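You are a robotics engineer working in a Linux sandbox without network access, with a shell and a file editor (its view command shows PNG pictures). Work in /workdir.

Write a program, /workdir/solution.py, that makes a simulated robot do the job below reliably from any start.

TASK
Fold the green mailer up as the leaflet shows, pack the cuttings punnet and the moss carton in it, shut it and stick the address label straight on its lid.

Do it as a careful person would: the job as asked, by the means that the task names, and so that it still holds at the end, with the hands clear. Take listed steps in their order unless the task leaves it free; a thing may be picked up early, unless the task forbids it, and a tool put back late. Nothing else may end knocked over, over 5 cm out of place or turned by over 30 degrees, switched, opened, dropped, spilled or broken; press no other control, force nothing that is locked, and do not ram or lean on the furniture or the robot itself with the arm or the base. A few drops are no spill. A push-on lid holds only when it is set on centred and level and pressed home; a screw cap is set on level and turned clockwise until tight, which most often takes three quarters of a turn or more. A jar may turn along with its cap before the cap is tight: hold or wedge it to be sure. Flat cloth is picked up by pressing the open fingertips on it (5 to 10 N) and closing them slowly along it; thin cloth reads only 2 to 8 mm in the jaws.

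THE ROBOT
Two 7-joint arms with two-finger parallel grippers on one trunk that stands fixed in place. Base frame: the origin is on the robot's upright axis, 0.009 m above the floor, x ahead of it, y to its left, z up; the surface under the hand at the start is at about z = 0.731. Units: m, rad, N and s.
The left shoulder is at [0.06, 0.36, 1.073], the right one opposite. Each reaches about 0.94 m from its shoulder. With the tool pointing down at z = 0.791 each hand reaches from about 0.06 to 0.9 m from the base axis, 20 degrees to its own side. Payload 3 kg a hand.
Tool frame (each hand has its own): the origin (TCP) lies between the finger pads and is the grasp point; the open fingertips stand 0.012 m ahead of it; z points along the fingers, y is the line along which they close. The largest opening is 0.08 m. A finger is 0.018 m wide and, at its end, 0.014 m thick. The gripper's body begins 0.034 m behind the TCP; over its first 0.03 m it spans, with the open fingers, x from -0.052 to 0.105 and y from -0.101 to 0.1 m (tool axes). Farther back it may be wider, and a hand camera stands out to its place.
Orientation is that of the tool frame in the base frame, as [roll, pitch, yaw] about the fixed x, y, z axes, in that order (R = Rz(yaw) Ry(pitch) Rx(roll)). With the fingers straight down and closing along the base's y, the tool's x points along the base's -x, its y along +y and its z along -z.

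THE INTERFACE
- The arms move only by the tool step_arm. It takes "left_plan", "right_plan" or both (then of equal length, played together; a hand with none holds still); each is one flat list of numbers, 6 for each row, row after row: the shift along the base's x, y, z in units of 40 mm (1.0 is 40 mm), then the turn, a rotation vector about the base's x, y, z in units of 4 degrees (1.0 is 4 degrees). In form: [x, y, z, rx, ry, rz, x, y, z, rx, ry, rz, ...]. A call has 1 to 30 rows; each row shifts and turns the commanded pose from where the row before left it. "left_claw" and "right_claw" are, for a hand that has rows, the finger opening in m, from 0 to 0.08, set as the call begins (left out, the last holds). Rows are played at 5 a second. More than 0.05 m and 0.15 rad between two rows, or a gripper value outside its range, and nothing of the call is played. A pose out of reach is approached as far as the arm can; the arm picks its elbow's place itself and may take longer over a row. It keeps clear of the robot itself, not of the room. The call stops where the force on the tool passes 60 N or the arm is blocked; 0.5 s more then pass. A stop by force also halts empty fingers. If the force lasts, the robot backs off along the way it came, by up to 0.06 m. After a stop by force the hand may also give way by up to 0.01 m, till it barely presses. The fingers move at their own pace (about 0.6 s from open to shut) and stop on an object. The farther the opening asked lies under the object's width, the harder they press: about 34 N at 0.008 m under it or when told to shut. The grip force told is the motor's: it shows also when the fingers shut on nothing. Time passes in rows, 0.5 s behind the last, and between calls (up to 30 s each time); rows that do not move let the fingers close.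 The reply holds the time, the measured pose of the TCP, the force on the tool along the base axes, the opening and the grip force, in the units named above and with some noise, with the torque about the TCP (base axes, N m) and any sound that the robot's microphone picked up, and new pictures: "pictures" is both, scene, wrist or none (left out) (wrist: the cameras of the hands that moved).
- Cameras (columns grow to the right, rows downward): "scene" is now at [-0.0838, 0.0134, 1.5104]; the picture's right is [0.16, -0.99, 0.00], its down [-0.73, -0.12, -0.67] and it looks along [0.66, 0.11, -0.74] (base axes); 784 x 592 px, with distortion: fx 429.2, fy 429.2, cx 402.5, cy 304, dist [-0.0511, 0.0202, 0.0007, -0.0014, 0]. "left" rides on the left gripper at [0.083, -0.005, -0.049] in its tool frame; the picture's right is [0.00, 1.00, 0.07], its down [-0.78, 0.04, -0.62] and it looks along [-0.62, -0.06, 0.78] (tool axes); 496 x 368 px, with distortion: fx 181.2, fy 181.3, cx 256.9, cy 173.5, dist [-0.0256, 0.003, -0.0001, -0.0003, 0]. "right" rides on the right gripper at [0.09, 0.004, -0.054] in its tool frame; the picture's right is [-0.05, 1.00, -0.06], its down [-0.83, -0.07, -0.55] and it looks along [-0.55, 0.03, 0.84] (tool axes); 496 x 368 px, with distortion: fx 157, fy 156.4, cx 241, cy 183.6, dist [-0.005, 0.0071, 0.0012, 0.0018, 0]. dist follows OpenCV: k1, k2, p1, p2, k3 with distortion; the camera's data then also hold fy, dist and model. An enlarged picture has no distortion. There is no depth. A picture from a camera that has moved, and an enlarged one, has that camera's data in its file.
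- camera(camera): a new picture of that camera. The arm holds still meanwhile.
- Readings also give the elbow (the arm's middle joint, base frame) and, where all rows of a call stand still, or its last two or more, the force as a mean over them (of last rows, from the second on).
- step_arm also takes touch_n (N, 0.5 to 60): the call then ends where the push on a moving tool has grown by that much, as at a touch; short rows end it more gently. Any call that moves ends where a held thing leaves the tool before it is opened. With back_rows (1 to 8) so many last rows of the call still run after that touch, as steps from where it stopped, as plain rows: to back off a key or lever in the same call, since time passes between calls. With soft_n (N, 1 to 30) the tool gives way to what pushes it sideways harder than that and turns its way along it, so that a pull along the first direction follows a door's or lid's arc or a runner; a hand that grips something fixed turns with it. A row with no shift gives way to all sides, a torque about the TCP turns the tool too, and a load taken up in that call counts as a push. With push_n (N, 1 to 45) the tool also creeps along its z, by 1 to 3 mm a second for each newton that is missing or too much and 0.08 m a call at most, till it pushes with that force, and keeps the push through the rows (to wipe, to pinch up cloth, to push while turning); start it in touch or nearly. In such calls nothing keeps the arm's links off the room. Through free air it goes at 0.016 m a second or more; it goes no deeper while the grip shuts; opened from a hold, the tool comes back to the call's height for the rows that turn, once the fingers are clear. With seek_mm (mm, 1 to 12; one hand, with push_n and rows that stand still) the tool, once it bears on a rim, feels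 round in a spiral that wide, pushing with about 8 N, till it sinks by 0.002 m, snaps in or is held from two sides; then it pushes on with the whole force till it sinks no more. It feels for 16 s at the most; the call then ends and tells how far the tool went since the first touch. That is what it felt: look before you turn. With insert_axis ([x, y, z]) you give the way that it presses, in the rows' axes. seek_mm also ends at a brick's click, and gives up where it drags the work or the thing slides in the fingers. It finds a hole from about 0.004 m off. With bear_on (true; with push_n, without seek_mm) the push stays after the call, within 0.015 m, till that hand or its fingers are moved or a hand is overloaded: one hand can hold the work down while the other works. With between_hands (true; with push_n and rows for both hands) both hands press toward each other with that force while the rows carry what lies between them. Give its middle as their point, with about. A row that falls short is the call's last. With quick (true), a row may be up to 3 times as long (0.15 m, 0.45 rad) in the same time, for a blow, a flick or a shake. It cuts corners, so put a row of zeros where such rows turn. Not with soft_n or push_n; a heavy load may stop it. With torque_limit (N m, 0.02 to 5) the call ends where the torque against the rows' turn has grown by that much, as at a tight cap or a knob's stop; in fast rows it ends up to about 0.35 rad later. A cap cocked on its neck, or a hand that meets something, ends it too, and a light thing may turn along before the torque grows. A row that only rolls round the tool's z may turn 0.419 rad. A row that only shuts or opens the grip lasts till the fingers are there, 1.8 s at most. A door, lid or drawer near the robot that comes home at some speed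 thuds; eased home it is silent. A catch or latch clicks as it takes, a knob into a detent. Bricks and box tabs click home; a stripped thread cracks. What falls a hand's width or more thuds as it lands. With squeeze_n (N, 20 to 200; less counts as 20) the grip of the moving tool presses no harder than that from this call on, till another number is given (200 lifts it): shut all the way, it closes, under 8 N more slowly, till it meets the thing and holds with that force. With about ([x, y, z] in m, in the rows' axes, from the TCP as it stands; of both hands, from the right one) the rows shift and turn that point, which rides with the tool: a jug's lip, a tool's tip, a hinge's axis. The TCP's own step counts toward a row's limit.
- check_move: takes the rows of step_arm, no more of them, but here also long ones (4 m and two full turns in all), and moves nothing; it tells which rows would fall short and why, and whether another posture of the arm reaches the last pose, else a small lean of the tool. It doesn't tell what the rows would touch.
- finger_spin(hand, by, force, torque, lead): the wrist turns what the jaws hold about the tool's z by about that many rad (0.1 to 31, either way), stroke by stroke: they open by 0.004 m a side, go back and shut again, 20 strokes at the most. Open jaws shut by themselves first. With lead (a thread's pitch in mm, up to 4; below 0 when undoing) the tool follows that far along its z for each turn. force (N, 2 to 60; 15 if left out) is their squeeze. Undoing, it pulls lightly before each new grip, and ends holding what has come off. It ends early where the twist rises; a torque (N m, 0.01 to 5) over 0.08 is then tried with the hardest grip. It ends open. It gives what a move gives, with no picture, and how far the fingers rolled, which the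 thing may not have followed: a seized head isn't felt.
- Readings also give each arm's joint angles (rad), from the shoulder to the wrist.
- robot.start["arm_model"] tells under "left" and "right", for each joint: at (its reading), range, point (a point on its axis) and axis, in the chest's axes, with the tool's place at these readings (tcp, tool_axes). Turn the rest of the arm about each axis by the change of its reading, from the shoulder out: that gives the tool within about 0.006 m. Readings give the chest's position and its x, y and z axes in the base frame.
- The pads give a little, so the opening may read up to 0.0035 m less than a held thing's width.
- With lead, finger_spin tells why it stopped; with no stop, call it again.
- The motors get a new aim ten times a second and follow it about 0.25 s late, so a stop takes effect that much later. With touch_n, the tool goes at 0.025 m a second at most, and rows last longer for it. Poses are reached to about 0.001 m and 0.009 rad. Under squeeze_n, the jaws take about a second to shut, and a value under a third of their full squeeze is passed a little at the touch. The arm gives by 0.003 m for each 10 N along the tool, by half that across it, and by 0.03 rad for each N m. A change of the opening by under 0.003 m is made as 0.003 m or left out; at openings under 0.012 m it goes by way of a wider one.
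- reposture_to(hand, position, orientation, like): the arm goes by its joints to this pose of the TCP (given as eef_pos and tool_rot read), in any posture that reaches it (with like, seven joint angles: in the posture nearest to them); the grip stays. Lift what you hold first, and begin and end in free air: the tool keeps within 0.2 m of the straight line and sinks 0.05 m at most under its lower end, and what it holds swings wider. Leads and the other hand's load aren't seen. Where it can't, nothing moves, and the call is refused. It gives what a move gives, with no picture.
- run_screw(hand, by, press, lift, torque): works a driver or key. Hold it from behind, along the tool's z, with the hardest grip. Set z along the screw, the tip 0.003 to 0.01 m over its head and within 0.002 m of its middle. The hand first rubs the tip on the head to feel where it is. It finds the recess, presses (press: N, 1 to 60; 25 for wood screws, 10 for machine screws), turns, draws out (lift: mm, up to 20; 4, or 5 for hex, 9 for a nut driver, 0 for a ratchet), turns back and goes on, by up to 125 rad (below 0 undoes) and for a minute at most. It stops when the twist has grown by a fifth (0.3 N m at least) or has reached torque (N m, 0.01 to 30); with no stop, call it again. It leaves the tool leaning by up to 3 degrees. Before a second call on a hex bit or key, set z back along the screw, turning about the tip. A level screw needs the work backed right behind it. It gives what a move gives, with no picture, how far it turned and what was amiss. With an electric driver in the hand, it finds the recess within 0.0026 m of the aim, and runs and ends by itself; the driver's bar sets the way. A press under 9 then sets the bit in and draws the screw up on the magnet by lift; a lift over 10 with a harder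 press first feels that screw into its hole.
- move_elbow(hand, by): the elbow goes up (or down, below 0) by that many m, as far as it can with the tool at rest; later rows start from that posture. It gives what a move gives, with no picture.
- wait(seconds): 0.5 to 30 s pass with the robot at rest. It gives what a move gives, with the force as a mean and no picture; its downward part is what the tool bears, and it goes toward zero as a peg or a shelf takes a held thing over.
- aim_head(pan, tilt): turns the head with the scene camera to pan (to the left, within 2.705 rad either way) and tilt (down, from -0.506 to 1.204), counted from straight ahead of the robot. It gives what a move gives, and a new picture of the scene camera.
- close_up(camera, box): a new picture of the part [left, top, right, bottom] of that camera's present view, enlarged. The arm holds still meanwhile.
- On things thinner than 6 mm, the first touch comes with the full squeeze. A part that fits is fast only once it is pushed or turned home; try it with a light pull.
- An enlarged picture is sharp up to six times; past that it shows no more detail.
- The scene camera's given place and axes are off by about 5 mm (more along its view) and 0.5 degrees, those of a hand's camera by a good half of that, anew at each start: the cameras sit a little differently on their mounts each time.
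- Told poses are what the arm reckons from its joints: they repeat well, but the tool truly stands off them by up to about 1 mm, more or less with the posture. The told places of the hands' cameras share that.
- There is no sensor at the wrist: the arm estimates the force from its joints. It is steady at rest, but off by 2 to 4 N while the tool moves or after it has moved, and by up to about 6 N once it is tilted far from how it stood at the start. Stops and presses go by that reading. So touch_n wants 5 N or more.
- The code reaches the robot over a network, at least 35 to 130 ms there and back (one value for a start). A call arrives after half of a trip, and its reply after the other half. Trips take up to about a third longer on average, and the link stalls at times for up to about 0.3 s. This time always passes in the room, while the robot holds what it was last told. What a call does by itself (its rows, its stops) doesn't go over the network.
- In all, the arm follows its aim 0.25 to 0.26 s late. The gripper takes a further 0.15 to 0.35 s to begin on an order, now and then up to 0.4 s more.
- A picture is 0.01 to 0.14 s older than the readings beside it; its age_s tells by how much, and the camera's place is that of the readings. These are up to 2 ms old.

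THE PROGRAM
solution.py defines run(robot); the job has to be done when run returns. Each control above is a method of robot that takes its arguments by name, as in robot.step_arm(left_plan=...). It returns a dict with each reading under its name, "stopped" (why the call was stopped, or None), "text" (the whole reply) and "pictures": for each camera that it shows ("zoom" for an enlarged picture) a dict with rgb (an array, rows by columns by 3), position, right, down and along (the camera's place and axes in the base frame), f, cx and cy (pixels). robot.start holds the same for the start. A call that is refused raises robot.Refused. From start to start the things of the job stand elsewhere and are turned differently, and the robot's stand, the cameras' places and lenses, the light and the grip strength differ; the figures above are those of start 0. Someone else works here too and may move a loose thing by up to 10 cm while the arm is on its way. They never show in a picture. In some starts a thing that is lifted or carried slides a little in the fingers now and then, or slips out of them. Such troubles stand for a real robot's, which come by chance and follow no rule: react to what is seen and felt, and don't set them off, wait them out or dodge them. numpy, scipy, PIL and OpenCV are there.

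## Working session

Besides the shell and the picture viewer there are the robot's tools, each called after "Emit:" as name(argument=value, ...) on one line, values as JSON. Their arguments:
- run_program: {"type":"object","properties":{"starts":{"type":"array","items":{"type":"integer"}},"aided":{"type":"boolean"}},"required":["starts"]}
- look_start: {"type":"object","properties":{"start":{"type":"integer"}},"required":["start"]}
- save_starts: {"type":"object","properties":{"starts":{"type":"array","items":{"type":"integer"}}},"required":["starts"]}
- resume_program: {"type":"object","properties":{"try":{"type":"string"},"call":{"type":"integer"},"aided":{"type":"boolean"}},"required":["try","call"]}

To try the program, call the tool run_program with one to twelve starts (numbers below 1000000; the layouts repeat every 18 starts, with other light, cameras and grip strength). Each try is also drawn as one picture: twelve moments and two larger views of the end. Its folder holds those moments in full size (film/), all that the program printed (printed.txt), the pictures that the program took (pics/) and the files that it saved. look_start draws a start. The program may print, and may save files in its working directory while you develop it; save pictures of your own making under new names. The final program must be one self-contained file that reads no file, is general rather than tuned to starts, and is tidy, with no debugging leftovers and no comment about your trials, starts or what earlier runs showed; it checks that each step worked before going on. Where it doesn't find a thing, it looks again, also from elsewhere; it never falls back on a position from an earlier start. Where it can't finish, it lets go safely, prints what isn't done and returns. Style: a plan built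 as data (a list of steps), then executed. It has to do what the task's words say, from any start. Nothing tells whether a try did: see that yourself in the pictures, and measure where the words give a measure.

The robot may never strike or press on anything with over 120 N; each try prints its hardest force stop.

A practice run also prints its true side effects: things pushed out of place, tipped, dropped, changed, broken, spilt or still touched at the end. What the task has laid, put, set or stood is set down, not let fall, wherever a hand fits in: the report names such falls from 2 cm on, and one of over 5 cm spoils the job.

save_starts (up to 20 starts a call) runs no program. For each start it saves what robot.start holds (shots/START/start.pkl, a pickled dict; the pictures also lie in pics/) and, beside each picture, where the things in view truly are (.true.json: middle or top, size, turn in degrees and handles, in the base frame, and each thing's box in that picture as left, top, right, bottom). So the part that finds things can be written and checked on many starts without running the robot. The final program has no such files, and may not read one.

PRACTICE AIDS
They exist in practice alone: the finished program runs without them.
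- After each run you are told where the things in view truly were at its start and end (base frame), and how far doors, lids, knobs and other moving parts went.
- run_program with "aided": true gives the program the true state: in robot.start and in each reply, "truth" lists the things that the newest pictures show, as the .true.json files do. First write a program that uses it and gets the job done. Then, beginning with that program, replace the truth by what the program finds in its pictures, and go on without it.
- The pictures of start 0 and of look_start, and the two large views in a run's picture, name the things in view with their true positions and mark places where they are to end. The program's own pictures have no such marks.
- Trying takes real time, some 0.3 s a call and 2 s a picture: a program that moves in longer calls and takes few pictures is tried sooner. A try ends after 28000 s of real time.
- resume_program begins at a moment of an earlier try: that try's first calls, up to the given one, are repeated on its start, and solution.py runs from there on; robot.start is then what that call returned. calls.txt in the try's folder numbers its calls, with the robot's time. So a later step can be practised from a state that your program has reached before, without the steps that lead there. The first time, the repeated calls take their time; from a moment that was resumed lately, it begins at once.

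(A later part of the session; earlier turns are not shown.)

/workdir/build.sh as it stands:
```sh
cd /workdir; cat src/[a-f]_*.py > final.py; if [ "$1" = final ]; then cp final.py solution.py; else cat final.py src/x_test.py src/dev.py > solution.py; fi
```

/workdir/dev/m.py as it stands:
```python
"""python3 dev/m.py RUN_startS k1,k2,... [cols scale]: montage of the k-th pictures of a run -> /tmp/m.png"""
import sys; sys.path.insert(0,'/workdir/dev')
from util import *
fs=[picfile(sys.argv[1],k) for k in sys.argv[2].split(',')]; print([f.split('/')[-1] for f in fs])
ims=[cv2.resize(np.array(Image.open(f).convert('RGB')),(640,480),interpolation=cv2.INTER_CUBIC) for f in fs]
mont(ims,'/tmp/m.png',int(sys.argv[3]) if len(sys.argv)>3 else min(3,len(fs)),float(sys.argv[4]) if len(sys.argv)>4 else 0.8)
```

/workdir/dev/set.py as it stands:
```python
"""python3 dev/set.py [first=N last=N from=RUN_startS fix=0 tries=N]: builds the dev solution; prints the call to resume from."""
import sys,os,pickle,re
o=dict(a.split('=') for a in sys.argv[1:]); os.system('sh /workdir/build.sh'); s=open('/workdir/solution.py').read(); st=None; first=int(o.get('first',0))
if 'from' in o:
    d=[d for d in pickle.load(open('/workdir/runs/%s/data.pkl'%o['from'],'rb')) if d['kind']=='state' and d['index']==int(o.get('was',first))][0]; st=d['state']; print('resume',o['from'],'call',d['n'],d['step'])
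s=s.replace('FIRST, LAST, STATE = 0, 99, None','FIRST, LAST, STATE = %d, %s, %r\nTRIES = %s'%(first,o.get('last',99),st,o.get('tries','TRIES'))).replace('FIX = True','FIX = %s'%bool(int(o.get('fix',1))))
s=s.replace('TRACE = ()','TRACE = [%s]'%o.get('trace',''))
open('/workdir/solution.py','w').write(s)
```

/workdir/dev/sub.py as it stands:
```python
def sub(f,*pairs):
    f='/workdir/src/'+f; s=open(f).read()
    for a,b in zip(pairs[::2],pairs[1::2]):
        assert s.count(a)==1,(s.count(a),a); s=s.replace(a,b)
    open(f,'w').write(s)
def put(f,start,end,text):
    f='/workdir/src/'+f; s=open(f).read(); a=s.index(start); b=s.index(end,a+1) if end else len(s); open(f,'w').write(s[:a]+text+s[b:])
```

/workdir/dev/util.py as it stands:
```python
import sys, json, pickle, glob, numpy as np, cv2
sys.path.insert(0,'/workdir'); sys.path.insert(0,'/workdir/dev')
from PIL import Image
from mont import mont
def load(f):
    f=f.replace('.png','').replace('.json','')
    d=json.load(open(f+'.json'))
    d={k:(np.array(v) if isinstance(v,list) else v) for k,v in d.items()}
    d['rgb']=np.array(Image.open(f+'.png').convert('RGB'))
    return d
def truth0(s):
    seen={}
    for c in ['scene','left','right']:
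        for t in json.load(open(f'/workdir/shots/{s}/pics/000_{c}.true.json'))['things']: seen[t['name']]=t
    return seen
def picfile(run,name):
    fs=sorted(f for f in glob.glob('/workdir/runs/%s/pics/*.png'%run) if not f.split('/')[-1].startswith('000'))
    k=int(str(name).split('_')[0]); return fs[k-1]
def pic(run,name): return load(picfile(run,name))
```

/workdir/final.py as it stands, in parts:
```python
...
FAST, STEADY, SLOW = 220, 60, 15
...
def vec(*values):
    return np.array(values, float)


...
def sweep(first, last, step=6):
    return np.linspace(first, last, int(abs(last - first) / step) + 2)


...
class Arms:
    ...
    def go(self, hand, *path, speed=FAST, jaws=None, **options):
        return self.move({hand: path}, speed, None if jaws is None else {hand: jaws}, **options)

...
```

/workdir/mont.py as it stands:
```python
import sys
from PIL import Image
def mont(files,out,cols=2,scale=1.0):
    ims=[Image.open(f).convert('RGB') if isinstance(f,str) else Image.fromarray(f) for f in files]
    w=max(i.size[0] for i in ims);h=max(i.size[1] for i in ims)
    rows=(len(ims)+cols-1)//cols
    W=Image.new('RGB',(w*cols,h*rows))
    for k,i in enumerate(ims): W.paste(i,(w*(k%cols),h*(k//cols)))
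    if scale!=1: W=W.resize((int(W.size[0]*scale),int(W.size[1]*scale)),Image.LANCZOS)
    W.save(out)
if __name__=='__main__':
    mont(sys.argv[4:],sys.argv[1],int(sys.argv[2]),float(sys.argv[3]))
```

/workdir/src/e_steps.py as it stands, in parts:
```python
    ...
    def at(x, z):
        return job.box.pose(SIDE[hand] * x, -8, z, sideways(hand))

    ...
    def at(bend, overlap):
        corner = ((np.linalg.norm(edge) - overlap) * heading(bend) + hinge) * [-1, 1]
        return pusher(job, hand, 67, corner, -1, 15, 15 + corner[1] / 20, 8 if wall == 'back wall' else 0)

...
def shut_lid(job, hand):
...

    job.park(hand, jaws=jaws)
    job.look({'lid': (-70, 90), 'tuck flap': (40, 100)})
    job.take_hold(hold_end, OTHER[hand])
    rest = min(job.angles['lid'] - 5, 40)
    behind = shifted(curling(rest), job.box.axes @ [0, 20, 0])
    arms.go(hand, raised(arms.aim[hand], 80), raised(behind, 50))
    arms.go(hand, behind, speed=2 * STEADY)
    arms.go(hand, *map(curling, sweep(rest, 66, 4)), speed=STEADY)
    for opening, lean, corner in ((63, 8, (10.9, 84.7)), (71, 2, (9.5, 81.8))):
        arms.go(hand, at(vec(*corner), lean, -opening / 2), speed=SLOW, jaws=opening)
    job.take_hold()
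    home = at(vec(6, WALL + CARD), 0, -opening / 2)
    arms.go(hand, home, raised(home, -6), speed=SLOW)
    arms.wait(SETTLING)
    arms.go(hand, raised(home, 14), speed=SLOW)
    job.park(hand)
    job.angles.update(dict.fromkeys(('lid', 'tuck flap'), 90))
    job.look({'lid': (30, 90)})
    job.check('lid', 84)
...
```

```bash
cd /workdir; cat src/dev.py; sed -n 50,80p runs/043_start1/log.txt | cut -c1-400; sed -n 478,522p runs/043_start1/calls.txt | tr '\n' ';'; ls runs/043_start1/film; grep -n "def shut_lid" -A45 src_v1/c_steps.py
```

```text
# ======================================================== dev hooks
import pickle, time
FIX = True
TRACE = ()
FIRST, LAST, STATE = 0, 99, None
NAMES = {'mailer': 'green mailer', 'punnet': 'cuttings punnet', 'carton': 'moss carton', 'feeder': 'address label', 'label': 'address label'}
DEV = {'T': {}, 'fresh': set(), 'n': 0, 'pic': 0, 'data': [], 'was': {}, 't': 0, 'fmax': {h: 0 for h in HANDS}}


def log(*a):
    with open('log.txt', 'a') as f:
        print('%d %.0fs' % (DEV['n'], DEV['t']), *a, file=f)


def short(k):
    return ''.join(w[0] for w in k.split())


class Listen:
    def __init__(self, robot):
        self.r = robot

    def __getattr__(self, name):
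        f = getattr(self.r, name)
        if name in ('start', 'Refused'):
            return f

        def call(**kw):
            DEV['n'] += 1
            r = f(**kw)
            DEV['t'] = r.get('time_s', DEV['t'])
            if name == 'step_arm':
                DEV['fresh'] = set()
                for h in HANDS:
                    DEV['fmax'][h] = max(DEV['fmax'][h], round(np.linalg.norm(r[h + '_force'])))
            for t in r.get('truth') or []:
                k = t['name'].replace('green mailer ', ''); DEV['T'][k] = t; DEV['fresh'].add(k)
            if r.get('pictures'):
                DEV['pic'] += 1
                for c, p in r['pictures'].items():
                    p['file'] = '%03d_%s' % (DEV['pic'], c)
            for l in r.get('text', '').split('\n'):
                if re.search('heard|out of reach|stopped', l) and 'as was asked' not in l:
                    log('  >', l[:70])
            job = DEV.get('job')
            if name in ('step_arm', 'wait') and DEV.get('index') in TRACE:
                h = DEV['hand'] = 'right' if 'right_plan' in kw else 'left' if 'left_plan' in kw else DEV.get('hand', 'right')
                now = Arms(None, r); DEV['fresh'] = set()
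                for c in (h, OTHER[h]):
                    self.camera(camera=c)
                T, out = DEV['T'], ''
                for k, n in (('green mailer', 'box'), ('cuttings punnet', 'P'), ('moss carton', 'C'), ('address label', 'L')):
                    if k in DEV['fresh'] and (n == 'box' or DEV['index'] > 17):
                        v = np.r_[job.box.local(1000 * vec(*T[k]['centre'])), wrapped(T[k]['yaw'] - job.box.yaw), T[k].get('tilt', 0)].round().astype(int)
                        if np.abs(v - DEV['was'].get(k, v * (n != 'box'))).max() > 1:
                            out += ' %s=%s' % (n, ','.join(map(str, v))); DEV['was'][k] = v
                        DEV['was'].setdefault(k, v)
                for k in job.angles:
                    if k in DEV['fresh'] and abs(T[k]['now'] - DEV['was'].get(k, 0)) > 2.5:
                        DEV['was'][k] = T[k]['now']; out += ' %s=%.0f' % (short(k), T[k]['now'])
                j = lambda v: ','.join('%d' % round(x) for x in v)
                log('p%d' % (DEV['pic'] - 1), h[0], j(job.box.local(now.pose(h)[0])), 'g%.0f' % now.opening(h), 'F' + j(now.force(h) @ job.box.axes), 'o' + j(now.force(OTHER[h]) @ job.box.axes) + out)
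            return r
        return call


def plain(f):
    return f and (f.origin.round(2).tolist(), round(f.yaw, 2))


def keep(kind, **kw):
    DEV['data'].append(dict(kind=kind, n=DEV['n'], step=DEV.get('step'), T={k: dict(v) for k, v in DEV['T'].items()}, fresh=set(DEV['fresh']), **kw))
    pickle.dump(DEV['data'], open('data.pkl', 'wb'))


_find, _look, _fit, _attempt, _run = Eyes.find, Job.look, Eyes.fit, attempt, run


def dev_fit(self, pictures, box, angles, leeway, calibrate=False):
    before = dict(self.errors)
    r = _fit(self, pictures, box, angles, leeway, calibrate)
    DEV['agree'] = r[2]
    if calibrate:
        keep('calib', files=[p.data['file'] for p in pictures], box=plain(box), errors=before)
        t = DEV['T'].get('green mailer')
        log('  calib %.2f' % r[2], t and ((r[0].origin - 1000 * vec(*t['centre'][:2], t['foot_top_z'][0])).round(1), round(wrapped(r[0].yaw - t['yaw']), 1)))
    return r


def dev_find(self, picture, name, area, extent, *a, **kw):
    f, t = _find(self, picture, name, area, extent, *a, **kw), DEV['T'].get(NAMES[name])
    keep('find', file=picture.data['file'], name=name, area=plain(area), extent=extent, errors=dict(self.errors), found=plain(f))
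    log('  find', name, picture.data['file'], f and '%.2f' % getattr(f, 'score', 0),
        *((f.local(1000 * vec(*t['centre']))[:2].round(), round(wrapped(t['yaw'] - f.yaw, 0, 180))) if f and t else ()))
    return f


def dev_look(self, worked=None):
    prior, angles, failed = plain(self.box), dict(self.angles), None
    try:
        _look(self, worked)
    except Trouble as e:
        failed = e
    keep('look', files=['%03d_%s' % (DEV['pic'] - 2 + i, c) for i, c in enumerate(CAMERAS)], box=prior, angles=angles, worked=worked, errors=dict(self.eyes.errors))
    T, out = DEV['T'], ''
    if 'green mailer' in DEV['fresh']:
        t = T['green mailer']
        d, dy = self.box.local(1000 * vec(*t['centre']))[:2], wrapped(t['yaw'] - self.box.yaw)
        out = 'd=%.1f,%.1f,%.1f%s' % (*d, dy, ' tilt%d' % t['tilt'] if t['tilt'] else '')
        if FIX and (np.abs(d).max() > 2.5 or abs(dy) > 1.5):
            self.box = Frame([*1000 * vec(*t['centre'][:2]), self.box.origin[2]], t['yaw']); out += '!'
    for k in self.angles:
        now = T[k]['now'] if k in DEV['fresh'] else self.angles[k]
        bad = abs(now - self.angles[k]) > 6 and 'top' not in k and 'inner' not in k
        if bad or abs(now - DEV['was'].get(k, 0)) > 4:
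            DEV['was'][k] = now; out += ' %s=%.0f' % (short(k), now) + ('(%.0f)' % self.angles[k] if bad else '' if k in DEV['fresh'] else '?')
        if bad and FIX:
            self.angles[k] = now
    log('  look %03d %.2f' % (DEV['pic'] - 2, DEV['agree']), out, 'FAILED' if failed else '')
    if failed and not (FIX and T):
        raise failed


def attempt(job, step):
    i = PLAN.index(step)
    if not FIRST <= i <= LAST:
        return True
    if i == FIRST and STATE:
        s = STATE; F = lambda p: p and Frame(*p)
        job.box, job.station, job.packing, job.angles, job.packed = F(s['box']), F(s['station']), F(s['packing']), s['angles'], s['packed']
        job.places = {k: F(v) for k, v in s['places'].items()}; job.eyes.errors = {k: vec(*v) for k, v in s['errors'].items()}
        job.hold = s['hold'] and (globals()[s['hold'][0]], s['hold'][1]); job.arms.aim = {h: (vec(*a[0]), vec(*a[1])) for h, a in s['aim'].items()}
        job.bench = Bench.__new__(Bench); job.bench.frame = F(s['table']); job.bench.clutter = cv2.imdecode(np.frombuffer(s['clutter'], np.uint8), 0)
    DEV['step'], DEV['index'], DEV['job'] = step.name, i, job
    log('STEP', i, step.name, '| before:', *DEV['fmax'].values()); DEV['fmax'] = {h: 0 for h in HANDS}
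    if job.bench:
        keep('state', index=i, state=dict(box=plain(job.box), station=plain(job.station), packing=plain(job.packing), angles={k: round(float(v), 1) for k, v in job.angles.items()}, packed=list(job.packed),
             places={k: plain(v) for k, v in job.places.items()}, errors={k: v.round(4).tolist() for k, v in job.eyes.errors.items()}, hold=job.hold and (job.hold[0].__name__, job.hold[1]),
             aim={h: (a[0].tolist(), a[1].tolist()) for h, a in job.arms.aim.items()}, table=plain(job.bench.frame), clutter=cv2.imencode('.png', job.bench.clutter)[1].tobytes()))
    return _attempt(job, step)


_withdraw = withdraw


def withdraw(job):
    was, DEV['index'] = DEV['index'], -1
    _withdraw(job)
    DEV['index'] = was


Eyes.find, Job.look, Eyes.fit = dev_find, dev_look, dev_fit
_print = print


def print(*a, **kw):
    _print(*a, **kw)
    if not kw:
        log('!!', *a)


def run(robot):
    robot = Listen(robot)
    if STATE:
        robot.r.start.update(robot.wait(seconds=0.5))
    _run(robot)
    log('END')
203 638s STEP 18 pack the punnet | before: 21 6
206 644s   find punnet 095_right 0.87 [-1. -1.] 0
221 671s   look 096 0.70 d=1.7,-1.4,-0.2 
221 671s STEP 19 pack the carton | before: 20 4
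224 676s   find carton 099_right 0.70 [-1. -0.] 0
238 700s   look 100 0.66 d=1.8,-1.4,-0.2 
238 700s STEP 20 shut the lid | before: 20 3
244 706s   look 103 0.81 d=1.3,-0.6,0.4 row=93? 
247 706s   look 106 0.80 d=1.3,-0.6,0.4 rbe=83? 
267 749s   look 109 0.81 d=2.3,-0.3,-0.4 l=52 tf=62 
267 749s !! Could not shut the lid: the lid stands at 51 degrees
277 771s !! Not done: shut the lid, set the box clear, stick the label on, press the label down.
277 771s END
478 696.7 s step_arm;479 698.5 s step_arm;480 699.6 s step_arm;481 699.7 s camera;482 699.8 s camera;483 700.0 s camera;484 702.1 s step_arm;485 704.2 s step_arm;486 705.5 s step_arm;487 705.6 s camera;488 705.8 s camera;489 705.9 s camera;490 706.9 s camera;491 707.1 s camera;492 707.2 s camera;493 708.8 s step_arm;494 710.4 s step_arm;495 711.6 s step_arm;496 712.7 s step_arm;497 714.3 s step_arm;498 716.8 s step_arm;499 718.2 s step_arm;500 724.9 s step_arm;501 726.1 s step_arm;502 727.8 s step_arm;503 729.3 s step_arm;504 730.9 s step_arm;505 733.0 s step_arm;506 743.6 s wait;507 745.6 s step_arm;508 747.8 s step_arm;509 748.7 s step_arm;510 748.8 s camera;511 748.9 s camera;512 749.0 s camera;513 751.3 s step_arm;514 752.9 s step_arm;515 755.8 s step_arm;516 760.6 s step_arm;517 761.6 s step_arm;518 762.6 s step_arm;519 763.9 s step_arm;520 767.1 s step_arm;521 768.3 s step_arm;522 771.1 s step_arm;00_0s.png
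01_40s.png
02_93s.png
03_138s.png
04_204s.png
05_293s.png
06_428s.png
07_539s.png
08_591s.png
09_638s.png
10_707s.png
11_771s.png
336:def shut_lid(job, hand):
337-    """Brings the lid over by its tuck flap, which the front finger curls inside the front wall, and presses it home."""
338-    arms, gap = job.arms, 55
339-
340-    def at(corner, lean, offset):
341-        """The pose in which the point of the fingertips that lies so far in front of their middle is at (y, z)."""
342-        return job.box.pose(0, *(corner + offset * heading(lean)), tool(outward(hand), lean_y=-lean))
343-
344-    def curling(lid):
345-        flap = np.interp(lid, [-30, 40], [62, 112])
346-        outer = FINGER if lid + flap < 90 else 0
347-        corner = flap_point(lid, flap, 31 + outer) + CARD / 2 * heading(lid + flap)
348-        return at(corner, np.interp(lid, [0, 40], [0, 15]), gap / 2 + outer)
349-
350-    behind = shifted(curling(-75), job.box.axes @ [0, 25, 0])
351-    arms.go(hand, raised(arms.aim[hand], 230 - job.box.local(arms.aim[hand][0])[2]), raised(behind, 90), jaws=gap)
352-    arms.go(hand, behind, speed=2 * STEADY)
353-    for a, b in ((-75, -30), (-30, 0), (0, 20), (20, 40), (40, 55), (55, 66)):
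354-        arms.go(hand, *map(curling, sweep(a, b, 4)), speed=STEADY)
355-        job.note('lid %d' % b)
356-    arms.go(hand, at(vec(-18, 89), 8, -gap / 2), speed=STEADY / 2)
357-    job.note('over')
358-    let_go_wall(job, OTHER[hand])
359-    arms.go(hand, at(vec(-20, 72), 0, -gap / 2), at(vec(-20, 60), 0, -gap / 2), speed=SLOW)
360-    job.note('home')
361-    arms.wait(10)
362-    arms.go(hand, at(vec(-20, 80), 0, -gap / 2), speed=SLOW)
363-    arms.go(hand, raised(arms.aim[hand], 60))
364-    job.locate()
```

```bash
cd /workdir; python3 dev/set.py first=20 from=043_start1 tries=1 trace=20
```

```text
resume 043_start1 call 238 shut the lid
```

Emit:
resume_program(try="043_start1", call=483, aided=true)

```text
start 1: the program ran to its end; ended at 777 s after 80 calls; force stops 0; side effects: none; picture: runs/044_start1/film.png
truly, at the start (base frame, m): green mailer middle [0.487, 0.145, 0.736], turned -99.0 degrees; cuttings punnet middle [0.497, -0.423, 0.746], turned -39.0 degrees; green mailer inside top [0.491, 0.144, 0.738], turned -99.0 degrees; moss carton middle [0.371, -0.183, 0.743], turned 68.0 degrees; address label middle [0.491, -0.254, 0.81], turned -81.0 degrees; label feeder middle [0.536, -0.247, 0.772], turned -81.0 degrees; mailer leaflet middle [0.689, -0.357, 0.876], turned -103.0 degrees; light switch rocker middle [0.873, 0.11, 1.188], turned to 7.0 degrees (shut -7.0, open 7.0); green mailer right inner wall middle [0.457, -0.042, 0.736], turned to -0.0 degrees (shut 90.0, open 0.0); green mailer back wall middle [0.57, 0.131, 0.736], turned to -0.0 degrees (shut 90.0, open 0.0); green mailer left back ear middle [0.585, 0.238, 0.736], turned to 0.0 degrees (shut 90.0, open 0.0); green mailer lid middle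 [0.65, 0.118, 0.736], turned to -0.0 degrees (shut 90.0, open 0.0); green mailer left lid wing middle [0.666, 0.217, 0.736], turned to 0.0 degrees (shut 90.0, open 0.0); green mailer right wall top middle [0.463, -0.008, 0.736], turned to -0.0 degrees (shut 90.0, open 0.0); clear pane middle [0.295, -0.527, 0.793], turned -138.0 degrees; green mailer left outer wall middle [0.507, 0.263, 0.736], turned to -0.0 degrees (shut 90.0, open 0.0)
truly, at the end (base frame, m): green mailer middle [0.474, 0.163, 0.736], turned -100.0 degrees; cuttings punnet middle [0.475, 0.158, 0.749], turned 80.0 degrees; address label middle [0.491, -0.254, 0.81], turned -81.0 degrees; corner post middle [0.504, -0.581, 0.804], turned -102.0 degrees; mailer leaflet middle [0.689, -0.357, 0.876], turned -103.0 degrees; corner post middle [0.496, -0.618, 0.804], turned -102.0 degrees; green mailer left lid wing middle [0.483, 0.236, 0.811], turned to 97.7 degrees (shut 90.0, open 0.0); green mailer left wall top middle [0.488, 0.247, 0.799], turned to 94.7 degrees (shut 90.0, open 0.0); corner post middle [0.488, -0.655, 0.804], turned -102.0 degrees; clear pane middle [0.349, -0.586, 0.793], turned -138.0 degrees; green mailer tuck flap middle [0.42, 0.172, 0.847], turned to 62.2 degrees (shut 90.0, open 0.0); clear pane middle [0.323, -0.558, 0.793], turned -138.0 degrees; clear pane middle [0.374, -0.614, 0.793], turned -138.0 degrees; clear pane middle [0.295, -0.527, 0.793], turned -138.0 degrees; green mailer left outer wall middle [0.489, 0.25, 0.768], turned to 89.6 degrees (shut 90.0, open 0.0); label feeder middle [0.536, -0.247, 0.772], turned -81.0 degrees
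truly, parts that move: light switch rocker turns from -7 (shut) to 7 (open) degrees: 7 at the start, 7 to 7 on the way, 7 at the end; green mailer right inner wall turns from 90 (shut) to 0 (open) degrees: -0 at the start, -0 to 110.6 on the way, 89.9 at the end; green mailer back wall turns from 90 (shut) to 0 (open) degrees: -0 at the start, -0 to 91.2 on the way, 91 at the end; green mailer left back ear turns from 90 (shut) to 0 (open) degrees: 0 at the start, 0 to 90.5 on the way, 89.4 at the end; green mailer lid turns from 90 (shut) to 0 (open) degrees: -0 at the start, -87.5 to 85.7 on the way, 52 at the end; green mailer left lid wing turns from 90 (shut) to 0 (open) degrees: 0 at the start, 0 to 165.8 on the way, 97.7 at the end; green mailer right wall top turns from 90 (shut) to 0 (open) degrees: -0 at the start, -0.3 to 91.9 on the way, 89.5 at the end; green mailer left outer wall turns from 90 (shut) to 0 (open) degrees: -0 at the start, -0 to 90.4 on the way, 89.6 at the end
Could not shut the lid: the lid stands at 51 degrees
Not done: shut the lid, set the box clear, stick the label on, press the label down.
```

```bash
cd /workdir; cat runs/044_start1/log.txt | cut -c1-200
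```

```text
1 701s STEP 20 shut the lid | before: 0 0
4 703s p1 l -120,-17,86 g55 F-3,-3,1 o0,1,-1 box=0,-4,0,1,0 fw=89 l=-53 tf=67 lfe=89 lbe=89 low=90 lwt=95 liw=84 llw=98 rwt=90 rlw=97
7 705s p3 r 251,4,172 g48 F0,1,1 o-4,-3,1 bw=89
10 706s p5 r 251,2,151 g55 F0,1,0 o-4,-3,0
13 706s   look 007 0.78 d=1.4,-0.3,0.5 rfe=91? rbe=87? row=94? riw=93? 
16 706s   look 010 0.79 d=1.3,-0.4,0.4 
19 710s p13 l -114,-11,59 g55 F0,-4,0 o-1,1,0 box=1,0,0,0,0 P=6,1,13,179,0 C=1,5,32,179,0 L=413,84,74,18,0
22 712s p15 l -93,-12,59 g55 F-4,-3,1 o-1,1,0 P=4,1,13,179,0 C=-1,4,32,179,0 L=408,84,74,18,0 riw=90
25 714s p17 l -98,-12,81 g55 F-2,-2,2 o0,1,0
28 715s p19 l -84,-12,81 g55 F-2,-3,0 o0,1,0
31 717s p21 l -83,-10,73 g55 F0,-4,19 o0,1,0
34 720s p23 r 10,191,234 g55 F-2,3,0 o0,-3,18
37 721s p25 r 9,191,184 g55 F-2,2,1 o0,-3,19
40 728s p27 r 10,-10,104 g55 F-2,1,3 o0,-3,19 l=39 tf=115
43 729s p29 r 9,-13,88 g55 F-1,0,7 o0,-3,19 box=-1,0,0,0,0 P=4,2,13,-180,0 l=53
46 731s p31 r 9,-18,87 g63 F-2,3,5 o0,-3,19 P=4,2,13,179,0 l=56 tf=104
49 733s p33 r 10,-23,86 g72 F0,4,3 o0,-4,19 box=0,-2,0,-1,0 P=4,0,13,179,0 l=60 tf=88 row=90
52 735s p35 l -125,-14,86 g55 F-1,-3,1 o1,2,4
55 737s p37 r 8,-27,69 g71 F2,1,13 o-1,-3,1 box=-2,0,0,-1,0 P=3,2,13,179,0 C=-3,5,32,179,0 l=86 tf=57
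58 748s p39 r 8,-27,69 g71 F1,1,12 o-1,-3,1
61 750s p41 r 10,-28,85 g71 F0,0,2 o-1,-3,1 l=69 tf=62
64 753s p43 r 251,-28,152 g71 F0,0,-1 o-1,-3,0 l=52
67 754s p45 r 252,2,152 g71 F0,-2,2 o-1,-4,1
70 754s   look 047 0.80 d=1.9,-0.4,-0.3 lbe=94? 
70 754s !! Could not shut the lid: the lid stands at 51 degrees
80 777s !! Not done: shut the lid, set the box clear, stick the label on, press the label down.
80 777s END
```

```bash
cd /workdir; python3 dev/m.py 044_start1 28,30,32,34,38,33 3 1
```

```text
['572_right.png', '575_right.png', '578_right.png', '581_right.png', '587_right.png', '579_left.png']
```

View /tmp/m.png

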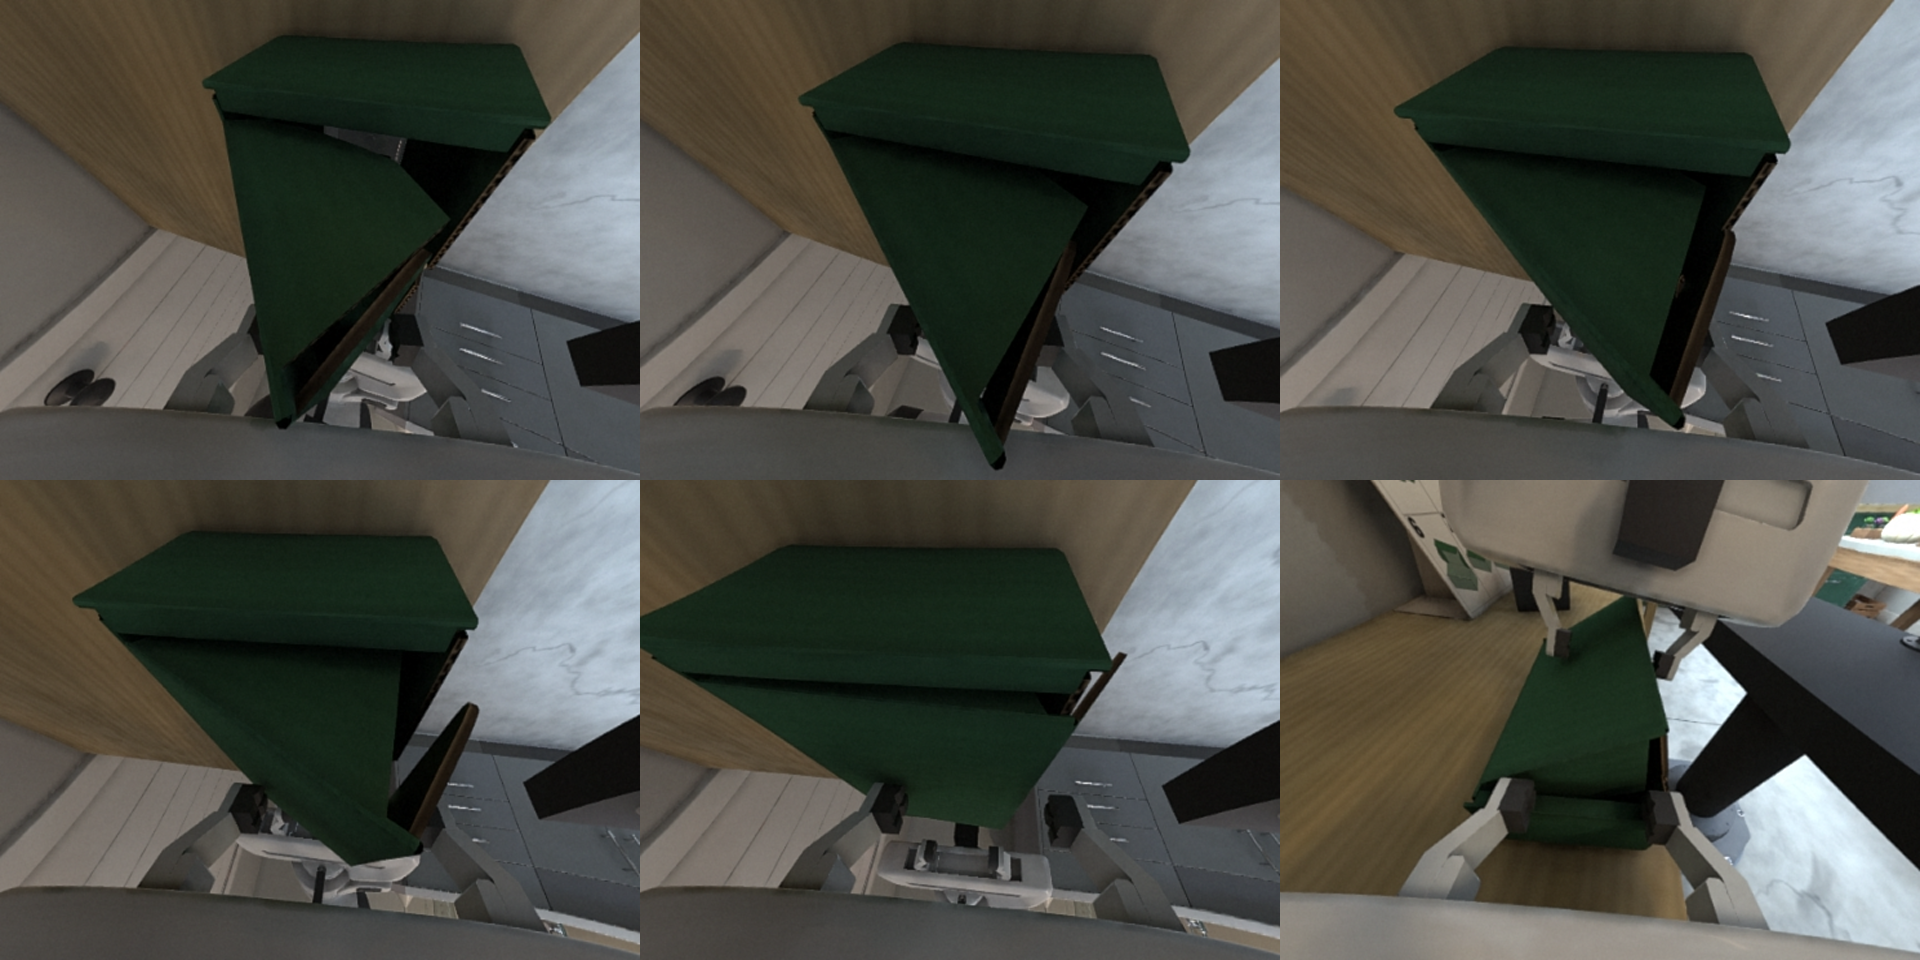

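```bash
cd /workdir/dev; python3 - <<'E'
from sub import *
sub('e_steps.py','''    arms.go(hand, *map(curling, sweep(rest, 66, 4)), speed=STEADY)
    for opening, lean, corner in ((63, 8, (10.9, 84.7)), (71, 2, (9.5, 81.8))):
        arms.go(hand, at(vec(*corner), lean, -opening / 2), speed=SLOW, jaws=opening)
''','''    arms.go(hand, *map(curling, sweep(rest, 64, 4)), speed=STEADY)
    for opening, corner in ((jaws, (13, 80)), (63, (10.5, 79)), (71, (8, 77))):
        arms.go(hand, at(vec(*corner), 0, -opening / 2), speed=SLOW, jaws=opening)
''')
E
cd ..; python3 dev/set.py first=20 from=043_start1 tries=1 trace=20,22
```

```text
resume 043_start1 call 238 shut the lid
```

Emit:
resume_program(try="043_start1", call=483, aided=true)

```text
start 1: the program ran to its end; ended at 886 s after 199 calls; force stops 0; side effects: none; picture: runs/045_start1/film.png
truly, at the start (base frame, m): green mailer middle [0.487, 0.145, 0.736], turned -99.0 degrees; cuttings punnet middle [0.497, -0.423, 0.746], turned -39.0 degrees; green mailer inside top [0.491, 0.144, 0.738], turned -99.0 degrees; moss carton middle [0.371, -0.183, 0.743], turned 68.0 degrees; address label middle [0.491, -0.254, 0.81], turned -81.0 degrees; label feeder middle [0.536, -0.247, 0.772], turned -81.0 degrees; mailer leaflet middle [0.689, -0.357, 0.876], turned -103.0 degrees; light switch rocker middle [0.873, 0.11, 1.188], turned to 7.0 degrees (shut -7.0, open 7.0); green mailer right inner wall middle [0.457, -0.042, 0.736], turned to -0.0 degrees (shut 90.0, open 0.0); green mailer back wall middle [0.57, 0.131, 0.736], turned to -0.0 degrees (shut 90.0, open 0.0); green mailer left back ear middle [0.585, 0.238, 0.736], turned to 0.0 degrees (shut 90.0, open 0.0); green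 mailer lid middle [0.65, 0.118, 0.736], turned to -0.0 degrees (shut 90.0, open 0.0); green mailer left lid wing middle [0.666, 0.217, 0.736], turned to 0.0 degrees (shut 90.0, open 0.0); green mailer right wall top middle [0.463, -0.008, 0.736], turned to -0.0 degrees (shut 90.0, open 0.0); clear pane middle [0.295, -0.527, 0.793], turned -138.0 degrees; green mailer left outer wall middle [0.507, 0.263, 0.736], turned to -0.0 degrees (shut 90.0, open 0.0)
truly, at the end (base frame, m): green mailer middle [0.477, 0.16, 0.736], turned -101.0 degrees; address label middle [0.473, 0.138, 0.799], turned -101.0 degrees; corner post middle [0.504, -0.581, 0.804], turned -102.0 degrees; mailer leaflet middle [0.689, -0.357, 0.876], turned -103.0 degrees; corner post middle [0.496, -0.618, 0.804], turned -102.0 degrees; green mailer left wall top middle [0.494, 0.243, 0.799], turned to 94.7 degrees (shut 90.0, open 0.0); corner post middle [0.488, -0.655, 0.804], turned -102.0 degrees; clear pane middle [0.349, -0.586, 0.793], turned -138.0 degrees; clear pane middle [0.323, -0.558, 0.793], turned -138.0 degrees; clear pane middle [0.374, -0.614, 0.793], turned -138.0 degrees; clear pane middle [0.295, -0.527, 0.793], turned -138.0 degrees; label feeder middle [0.536, -0.247, 0.772], turned -81.0 degrees; green mailer left outer wall middle [0.494, 0.247, 0.768], turned to 89.6 degrees (shut 90.0, open 0.0); green mailer left front ear middle [0.465, 0.249, 0.767], turned to 89.4 degrees (shut 90.0, open 0.0); green mailer left lid wing middle [0.493, 0.232, 0.774], turned to 97.7 degrees (shut 90.0, open 0.0); green mailer left inner wall middle [0.493, 0.24, 0.768], turned to 84.6 degrees (shut 90.0, open 0.0)
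truly, parts that move: light switch rocker turns from -7 (shut) to 7 (open) degrees: 7 at the start, 7 to 7 on the way, 7 at the end; green mailer right inner wall turns from 90 (shut) to 0 (open) degrees: -0 at the start, -0 to 89.9 on the way, 89.9 at the end; green mailer back wall turns from 90 (shut) to 0 (open) degrees: -0 at the start, -0 to 91.2 on the way, 91.1 at the end; green mailer left back ear turns from 90 (shut) to 0 (open) degrees: 0 at the start, 0 to 89.4 on the way, 89.4 at the end; green mailer lid turns from 90 (shut) to 0 (open) degrees: -0 at the start, -53.1 to 91.5 on the way, 91.5 at the end; green mailer left lid wing turns from 90 (shut) to 0 (open) degrees: 0 at the start, 0 to 97.7 on the way, 97.7 at the end; green mailer right wall top turns from 90 (shut) to 0 (open) degrees: -0 at the start, -0 to 89.5 on the way, 89.4 at the end; green mailer left outer wall turns from 90 (shut) to 0 (open) degrees: -0 at the start, -0 to 89.6 on the way, 89.6 at the end
The mailer is folded, packed, shut and labelled.
```

```bash
cd /workdir; cat runs/045_start1/log.txt | cut -c1-200
```

```text
1 701s STEP 20 shut the lid | before: 0 0
4 703s p1 l -120,-17,86 g55 F-2,-3,1 o0,1,0 box=1,-4,0,1,0 fw=89 l=-53 tf=67 lfe=89 lbe=89 low=90 lwt=95 liw=84 llw=98 rwt=90 rlw=97
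7 705s p3 r 251,4,171 g48 F0,1,0 o-2,-3,2 bw=89
10 706s p5 r 252,1,151 g55 F-1,1,1 o-2,-4,3
13 706s   look 007 0.80 d=2.2,-0.6,0.4 rfe=91? rbe=86? row=93? riw=93? 
16 706s   look 010 0.80 d=2.2,-0.4,0.5 
19 710s p13 l -113,-11,59 g55 F-1,-4,0 o0,1,0 box=2,0,0,1,0 P=6,1,13,180,0 C=0,4,32,180,0 L=413,85,74,19,0
22 712s p15 l -93,-12,58 g55 F-4,-4,1 o0,1,0 box=0,-1,0,0,0 P=4,1,13,180,0 C=-2,5,32,180,0 L=408,85,74,19,0 riw=90
25 713s p17 l -98,-12,81 g55 F-2,-2,0 o0,1,0
28 715s p19 l -84,-12,81 g55 F-2,-3,-1 o0,1,0
31 716s p21 l -83,-10,73 g55 F1,-4,18 o0,1,0
34 719s p23 r 9,191,234 g55 F-1,3,1 o0,-3,19
37 721s p25 r 9,191,184 g55 F-2,3,1 o0,-3,20
40 728s p27 r 10,-9,107 g55 F0,0,3 o0,-3,20 l=44 tf=116
43 729s p29 r 10,-13,89 g55 F-2,1,3 o0,-3,20 P=4,2,13,-179,0 l=54
46 730s p31 r 9,-13,88 g55 F-1,-1,10 o0,-3,20 C=-2,6,32,-179,0 l=62 tf=110 row=90
49 732s p33 r 10,-17,85 g64 F-1,5,6 o-1,-3,20 P=4,2,13,180,0 C=-2,5,32,180,0 tf=106
52 733s p35 r 9,-24,83 g71 F-2,3,4 o0,-2,20 box=-1,-3,0,-1,0 P=3,-1,13,178,0 C=-2,2,32,178,0 l=65
55 735s p37 l -124,-14,86 g55 F-2,-4,1 o0,2,5
58 738s p39 r 9,-26,66 g70 F0,3,6 o-2,-4,1 l=91 tf=88
61 748s p41 r 9,-26,66 g70 F0,3,6 o-2,-3,1
64 751s p43 r 9,-27,84 g70 F0,0,1 o-2,-4,1
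67 753s p45 r 250,-27,151 g70 F-1,0,-1 o-2,-3,0
70 754s p47 r 251,2,151 g70 F0,-1,1 o-2,-4,2
73 754s   look 049 0.84 d=1.3,-0.5,-0.1 lbe=94? 
73 754s STEP 21 set the box clear | before: 20 10
78 763s   look 052 0.83  
78 763s STEP 22 stick the label on | before: 2 1
81 765s p55 l -251,-6,150 g55 F0,-1,0 o1,0,0 L=407,99,74,20,0
84 766s p57 l -251,-4,150 g55 F1,0,1 o1,0,0
87 766s   look 059 0.83  
90 768s p62 r 252,12,265 g70 F-1,1,0 o1,0,0
93 772s p64 r 589,146,375 g80 F-1,0,0 o0,-1,1
95 772s   find label 067_zoom 0.80 [-2. -2.] 0
98 778s p68 l 431,37,135 g28 F0,-1,-1 o1,1,0
101 780s p70 l 429,44,82 g28 F-1,0,1 o1,1,0
104 782s p72 l 418,73,81 g28 F-1,1,2 o1,1,0
107 784s p74 l 417,74,84 g0 F-2,2,6 o1,1,0 L=408,98,88,20,33
110 789s p76 l 429,41,126 g0 F1,1,0 o1,1,0 L=421,64,107,20,37
113 794s p78 l 22,-18,127 g0 F-1,-1,1 o0,1,0 L=23,8,108,0,37
116 796s p80 r 588,146,375 g80 F0,2,0 o0,-1,1
119 799s p82 r 250,0,150 g0 F0,1,1 o-1,-1,1
122 803s p84 l 23,-29,81 g0 F-1,0,1 o0,1,1 L=24,2,75,0,13
125 807s p86 r 21,29,102 g0 F1,1,2 o0,0,1 box=1,-1,0,0,0 rbe=90
128 809s p88 r 21,28,77 g0 F1,3,2 o0,0,1
131 811s p90 r 20,28,69 g0 F0,0,10 o-1,2,0 L=24,2,74,0,18
134 813s p92 l 23,-29,81 g9 F0,0,1 o0,0,10 L=24,1,72,0,16
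137 816s p94 l 23,-54,83 g9 F-1,-1,0 o0,0,10 L=23,-1,65,0,5
140 817s p96 r 38,46,114 g0 F0,1,2 o0,-1,0 L=24,0,63,0,3
143 819s p98 r 250,46,150 g0 F-1,0,0 o-1,-1,1
146 821s p100 r 250,1,150 g0 F0,1,1 o0,0,0
149 823s p102 r 251,1,265 g0 F0,1,0 o0,-1,0
152 826s p104 r 586,146,374 g80 F0,1,0 o1,-1,2
155 830s p106 l 22,17,157 g9 F0,-1,0 o-1,1,0
158 832s p108 l -250,17,157 g9 F0,1,1 o0,1,-1
161 834s p110 l -250,-4,151 g9 F1,1,0 o0,2,0
162 836s STEP 23 press the label down | before: 7 10
167 839s   look 112 0.76  rbe=85? 
169 839s   find label 116_zoom 0.74 [-1.  1.] -1
193 878s   look 117 0.79 d=0.2,-1.4,0.2 
195 878s   find label 121_zoom 0.74 [-1.  0.] -1
199 886s !! The mailer is folded, packed, shut and labelled.
199 886s END
```

View /workdir/runs/045_start1/film.png

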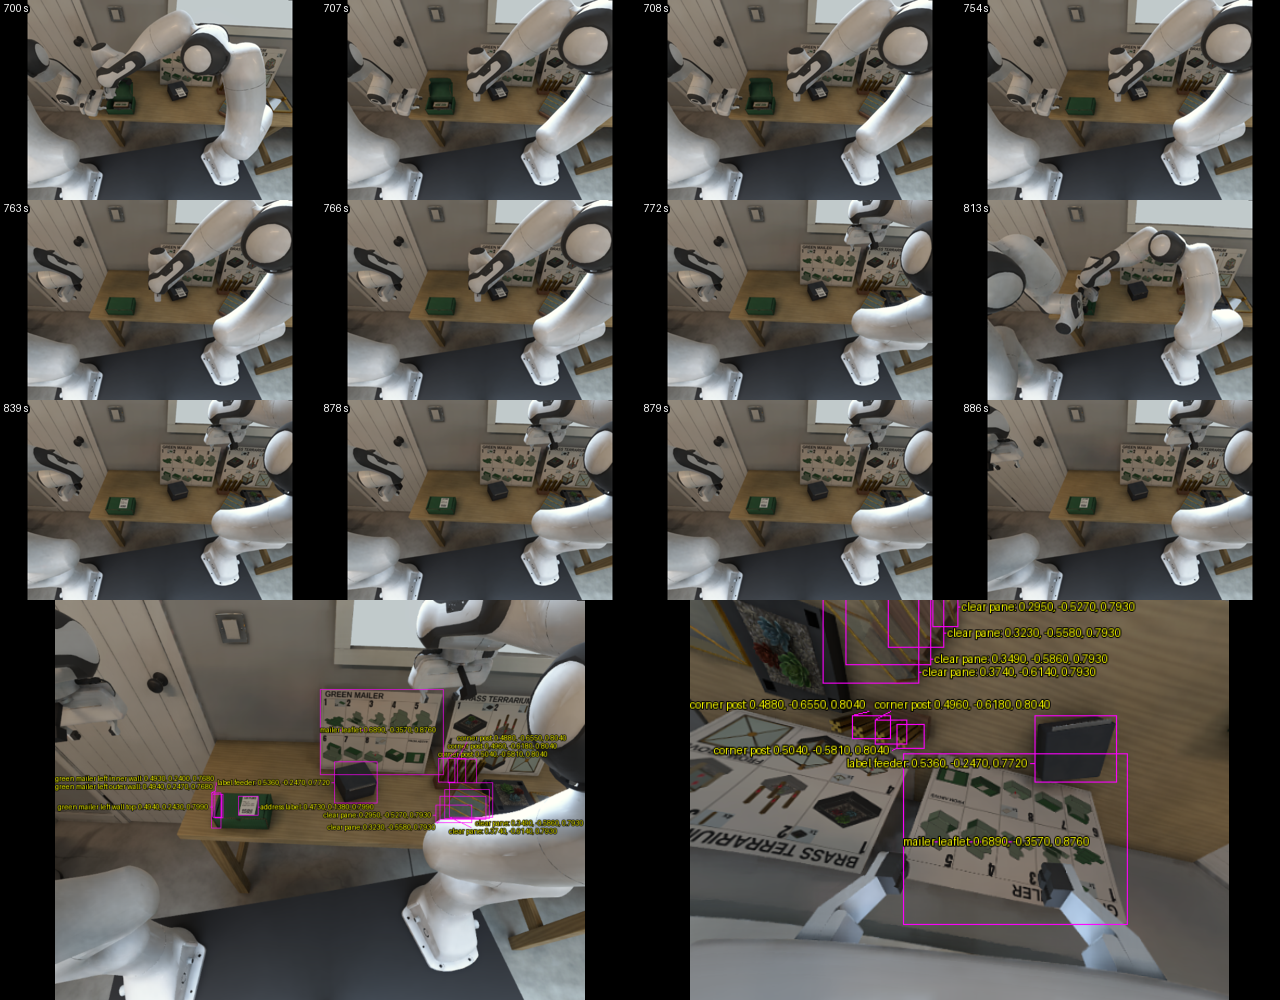

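```bash
cd /workdir; ls runs | tail -3; ls *.png start0 2>/dev/null | head -30
```

```text
043_start1
044_start1
045_start1
start0:
pics
```

```bash
cd /workdir; cat dev/util.py; ls dev; for s in 1 2 3 4; do echo == $s; grep -A8 "STEP 9" runs/042_start$s/log.txt | grep -v " p[0-9]" | cut -c1-200;  grep -n "look" runs/042_start$s/log.txt | tail -12 | cut -c1-160; done 2>&1 | head -80
```

```text
import sys, json, pickle, glob, numpy as np, cv2
sys.path.insert(0,'/workdir'); sys.path.insert(0,'/workdir/dev')
from PIL import Image
from mont import mont
def load(f):
    f=f.replace('.png','').replace('.json','')
    d=json.load(open(f+'.json'))
    d={k:(np.array(v) if isinstance(v,list) else v) for k,v in d.items()}
    d['rgb']=np.array(Image.open(f+'.png').convert('RGB'))
    return d
def truth0(s):
    seen={}
    for c in ['scene','left','right']:
        for t in json.load(open(f'/workdir/shots/{s}/pics/000_{c}.true.json'))['things']: seen[t['name']]=t
    return seen
def picfile(run,name):
    fs=sorted(f for f in glob.glob('/workdir/runs/%s/pics/*.png'%run) if not f.split('/')[-1].startswith('000'))
    k=int(str(name).split('_')[0]); return fs[k-1]
def pic(run,name): return load(picfile(run,name))
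base.py
benches.pkl
btest.py
dry.py
e1.py
e10.py
e2.py
e3.py
e4.py
e5.py
e6.py
e7.py
e8.py
e9.py
ecommon.py
kin.py
layouts.py
m.py
phys.py
set.py
sim.py
steps.py
sub.py
tables.pkl
try.py
ttest.py
util.py
vtest.py
== 1
142 235s STEP 9 fold the right ears in | before: 30 11
151 241s   look 052 0.77 d=0.7,-0.8,0.0 
20:88 125s   look 030 0.74 d=0.8,-1.3,-0.4 
21:104 157s   look 033 0.88 d=0.8,-1.2,-0.2 fw=39 bw=21 
23:109 160s   look 036 0.87 d=0.8,-1.3,-0.2 
24:120 194s   look 039 0.81 d=0.9,-1.3,0.3 bw=85 lbe=-5? rbe=-5 
26:131 208s   look 042 0.78 d=0.5,-1.2,-0.2 
27:142 235s   look 045 0.81 d=1.2,-0.4,0.0 fw=83 bw=76 
31:151 241s   look 052 0.77 d=0.7,-0.8,0.0 
50:208 297s   look 091 0.69 d=-1.8,-1.3,0.2 fw=69? bw=67? rfe=88(65) rbe=90(82) 
52:219 318s   look 094 0.84 d=1.1,-0.8,0.3 
53:240 369s   look 097 0.77 d=1.9,-0.3,0.4 lfe=94(79) lbe=89 rfe=88(80) 
56:253 394s   look 100 0.84 d=-0.0,-0.3,0.5 bw=85? 
57:260 402s   look 103 0.80 d=0.6,-0.1,-0.6 fw=90 lbe=89(101) 
== 2
182 276s STEP 9 fold the right ears in | before: 27 13
191 282s   look 070 0.76 d=0.4,-0.6,0.4 
29:149 200s   look 054 0.84 d=0.8,0.8,-0.2 
30:160 235s   look 057 0.78 d=0.9,0.8,-0.4 bw=87 lbe=-8? rbe=-10(-1) 
32:171 249s   look 060 0.80 d=0.9,0.6,-0.4 
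33:182 276s   look 063 0.81 d=0.9,-0.6,0.4 fw=84 bw=75 
37:191 282s   look 070 0.76 d=0.4,-0.6,0.4 
56:248 337s   look 109 0.68 d=-2.9,-0.7,-0.4! fw=69? bw=69? rfe=92(70) rbe=92(81) 
58:259 357s   look 112 0.78 d=0.5,-0.7,-0.5 
59:280 408s   look 115 0.75 d=0.4,-0.7,0.0 lfe=93 lbe=89 rfe=92(84) 
62:293 432s   look 118 0.86 d=0.5,-0.2,-0.2 bw=86? 
63:300 439s   look 121 0.79 d=0.1,0.9,-0.5 fw=90 lbe=89(98) 
67:329 490s   look 124 0.88 d=0.9,-1.3,-0.5 rbe=89(96) row=90 rwt=89 riw=91 
68:336 497s   look 127 0.84 d=1.0,-1.0,-0.1 
== 3
143 235s STEP 9 fold the right ears in | before: 33 12
152 241s   look 056 0.77 d=-0.7,-1.3,-0.1 
20:89 125s   look 034 0.73 d=0.4,-2.4,-0.2 
21:105 157s   look 037 0.86 d=0.6,-1.1,0.3 fw=38 bw=22 
23:110 160s   look 040 0.86 d=0.4,-1.0,0.3 
24:121 194s   look 043 0.81 d=-0.6,-0.5,-0.2 bw=86 lbe=-7? rbe=-8(-1) 
26:132 208s   look 046 0.75 d=0.0,-1.1,-0.1 
27:143 235s   look 049 0.76 d=-0.6,-1.3,0.0 fw=84 bw=75 
31:152 241s   look 056 0.77 d=-0.7,-1.3,-0.1 
50:209 298s   look 095 0.71 d=-1.0,-0.3,0.5 fw=70? bw=68? rfe=88(52) rbe=93(75) 
52:220 320s   look 098 0.80 d=0.5,-0.5,0.4 
53:241 371s   look 101 0.67 d=0.9,-0.7,0.4 lfe=92(78) lbe=89 
56:255 400s   look 104 0.83 d=-0.3,-0.6,0.3 bw=85? rbe=92(99) 
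57:262 407s   look 107 0.79 d=-0.4,-1.8,0.3 fw=90 lfe=92(85) lbe=89(96) 
== 4
181 264s STEP 9 fold the right ears in | before: 32 12
190 270s   look 070 0.77 d=0.1,-1.7,-0.3 rbe=-13? 
26:127 159s   look 048 0.76 d=1.5,-1.4,0.1 
27:143 189s   look 051 0.86 d=1.1,-0.5,-0.2 fw=37 bw=20 
29:148 191s   look 054 0.86 d=1.1,-0.5,-0.2 
30:159 224s   look 057 0.79 d=0.2,-0.7,0.3 bw=86 lbe=-8 rbe=-8(-1) 
32:170 238s   look 060 0.77 d=0.7,-0.2,0.2 
33:181 264s   look 063 0.79 d=0.7,-1.3,-0.3 fw=84 bw=76 
37:190 270s   look 070 0.77 d=0.1,-1.7,-0.3 rbe=-13? 
56:247 321s   look 109 0.70 d=1.0,-1.0,0.2 fw=71? rfe=90(58) rbe=93(77) 
58:258 344s   look 112 0.78 d=1.1,-0.4,0.2 
59:279 394s   look 115 0.73 d=1.5,0.4,0.6 lfe=92(82) lbe=89 
62:292 419s   look 118 0.85 d=0.4,-1.6,0.5 bw=85? 
63:299 426s   look 121 0.75 d=0.5,-1.8,-0.4 fw=90 lbe=89(105) 
```

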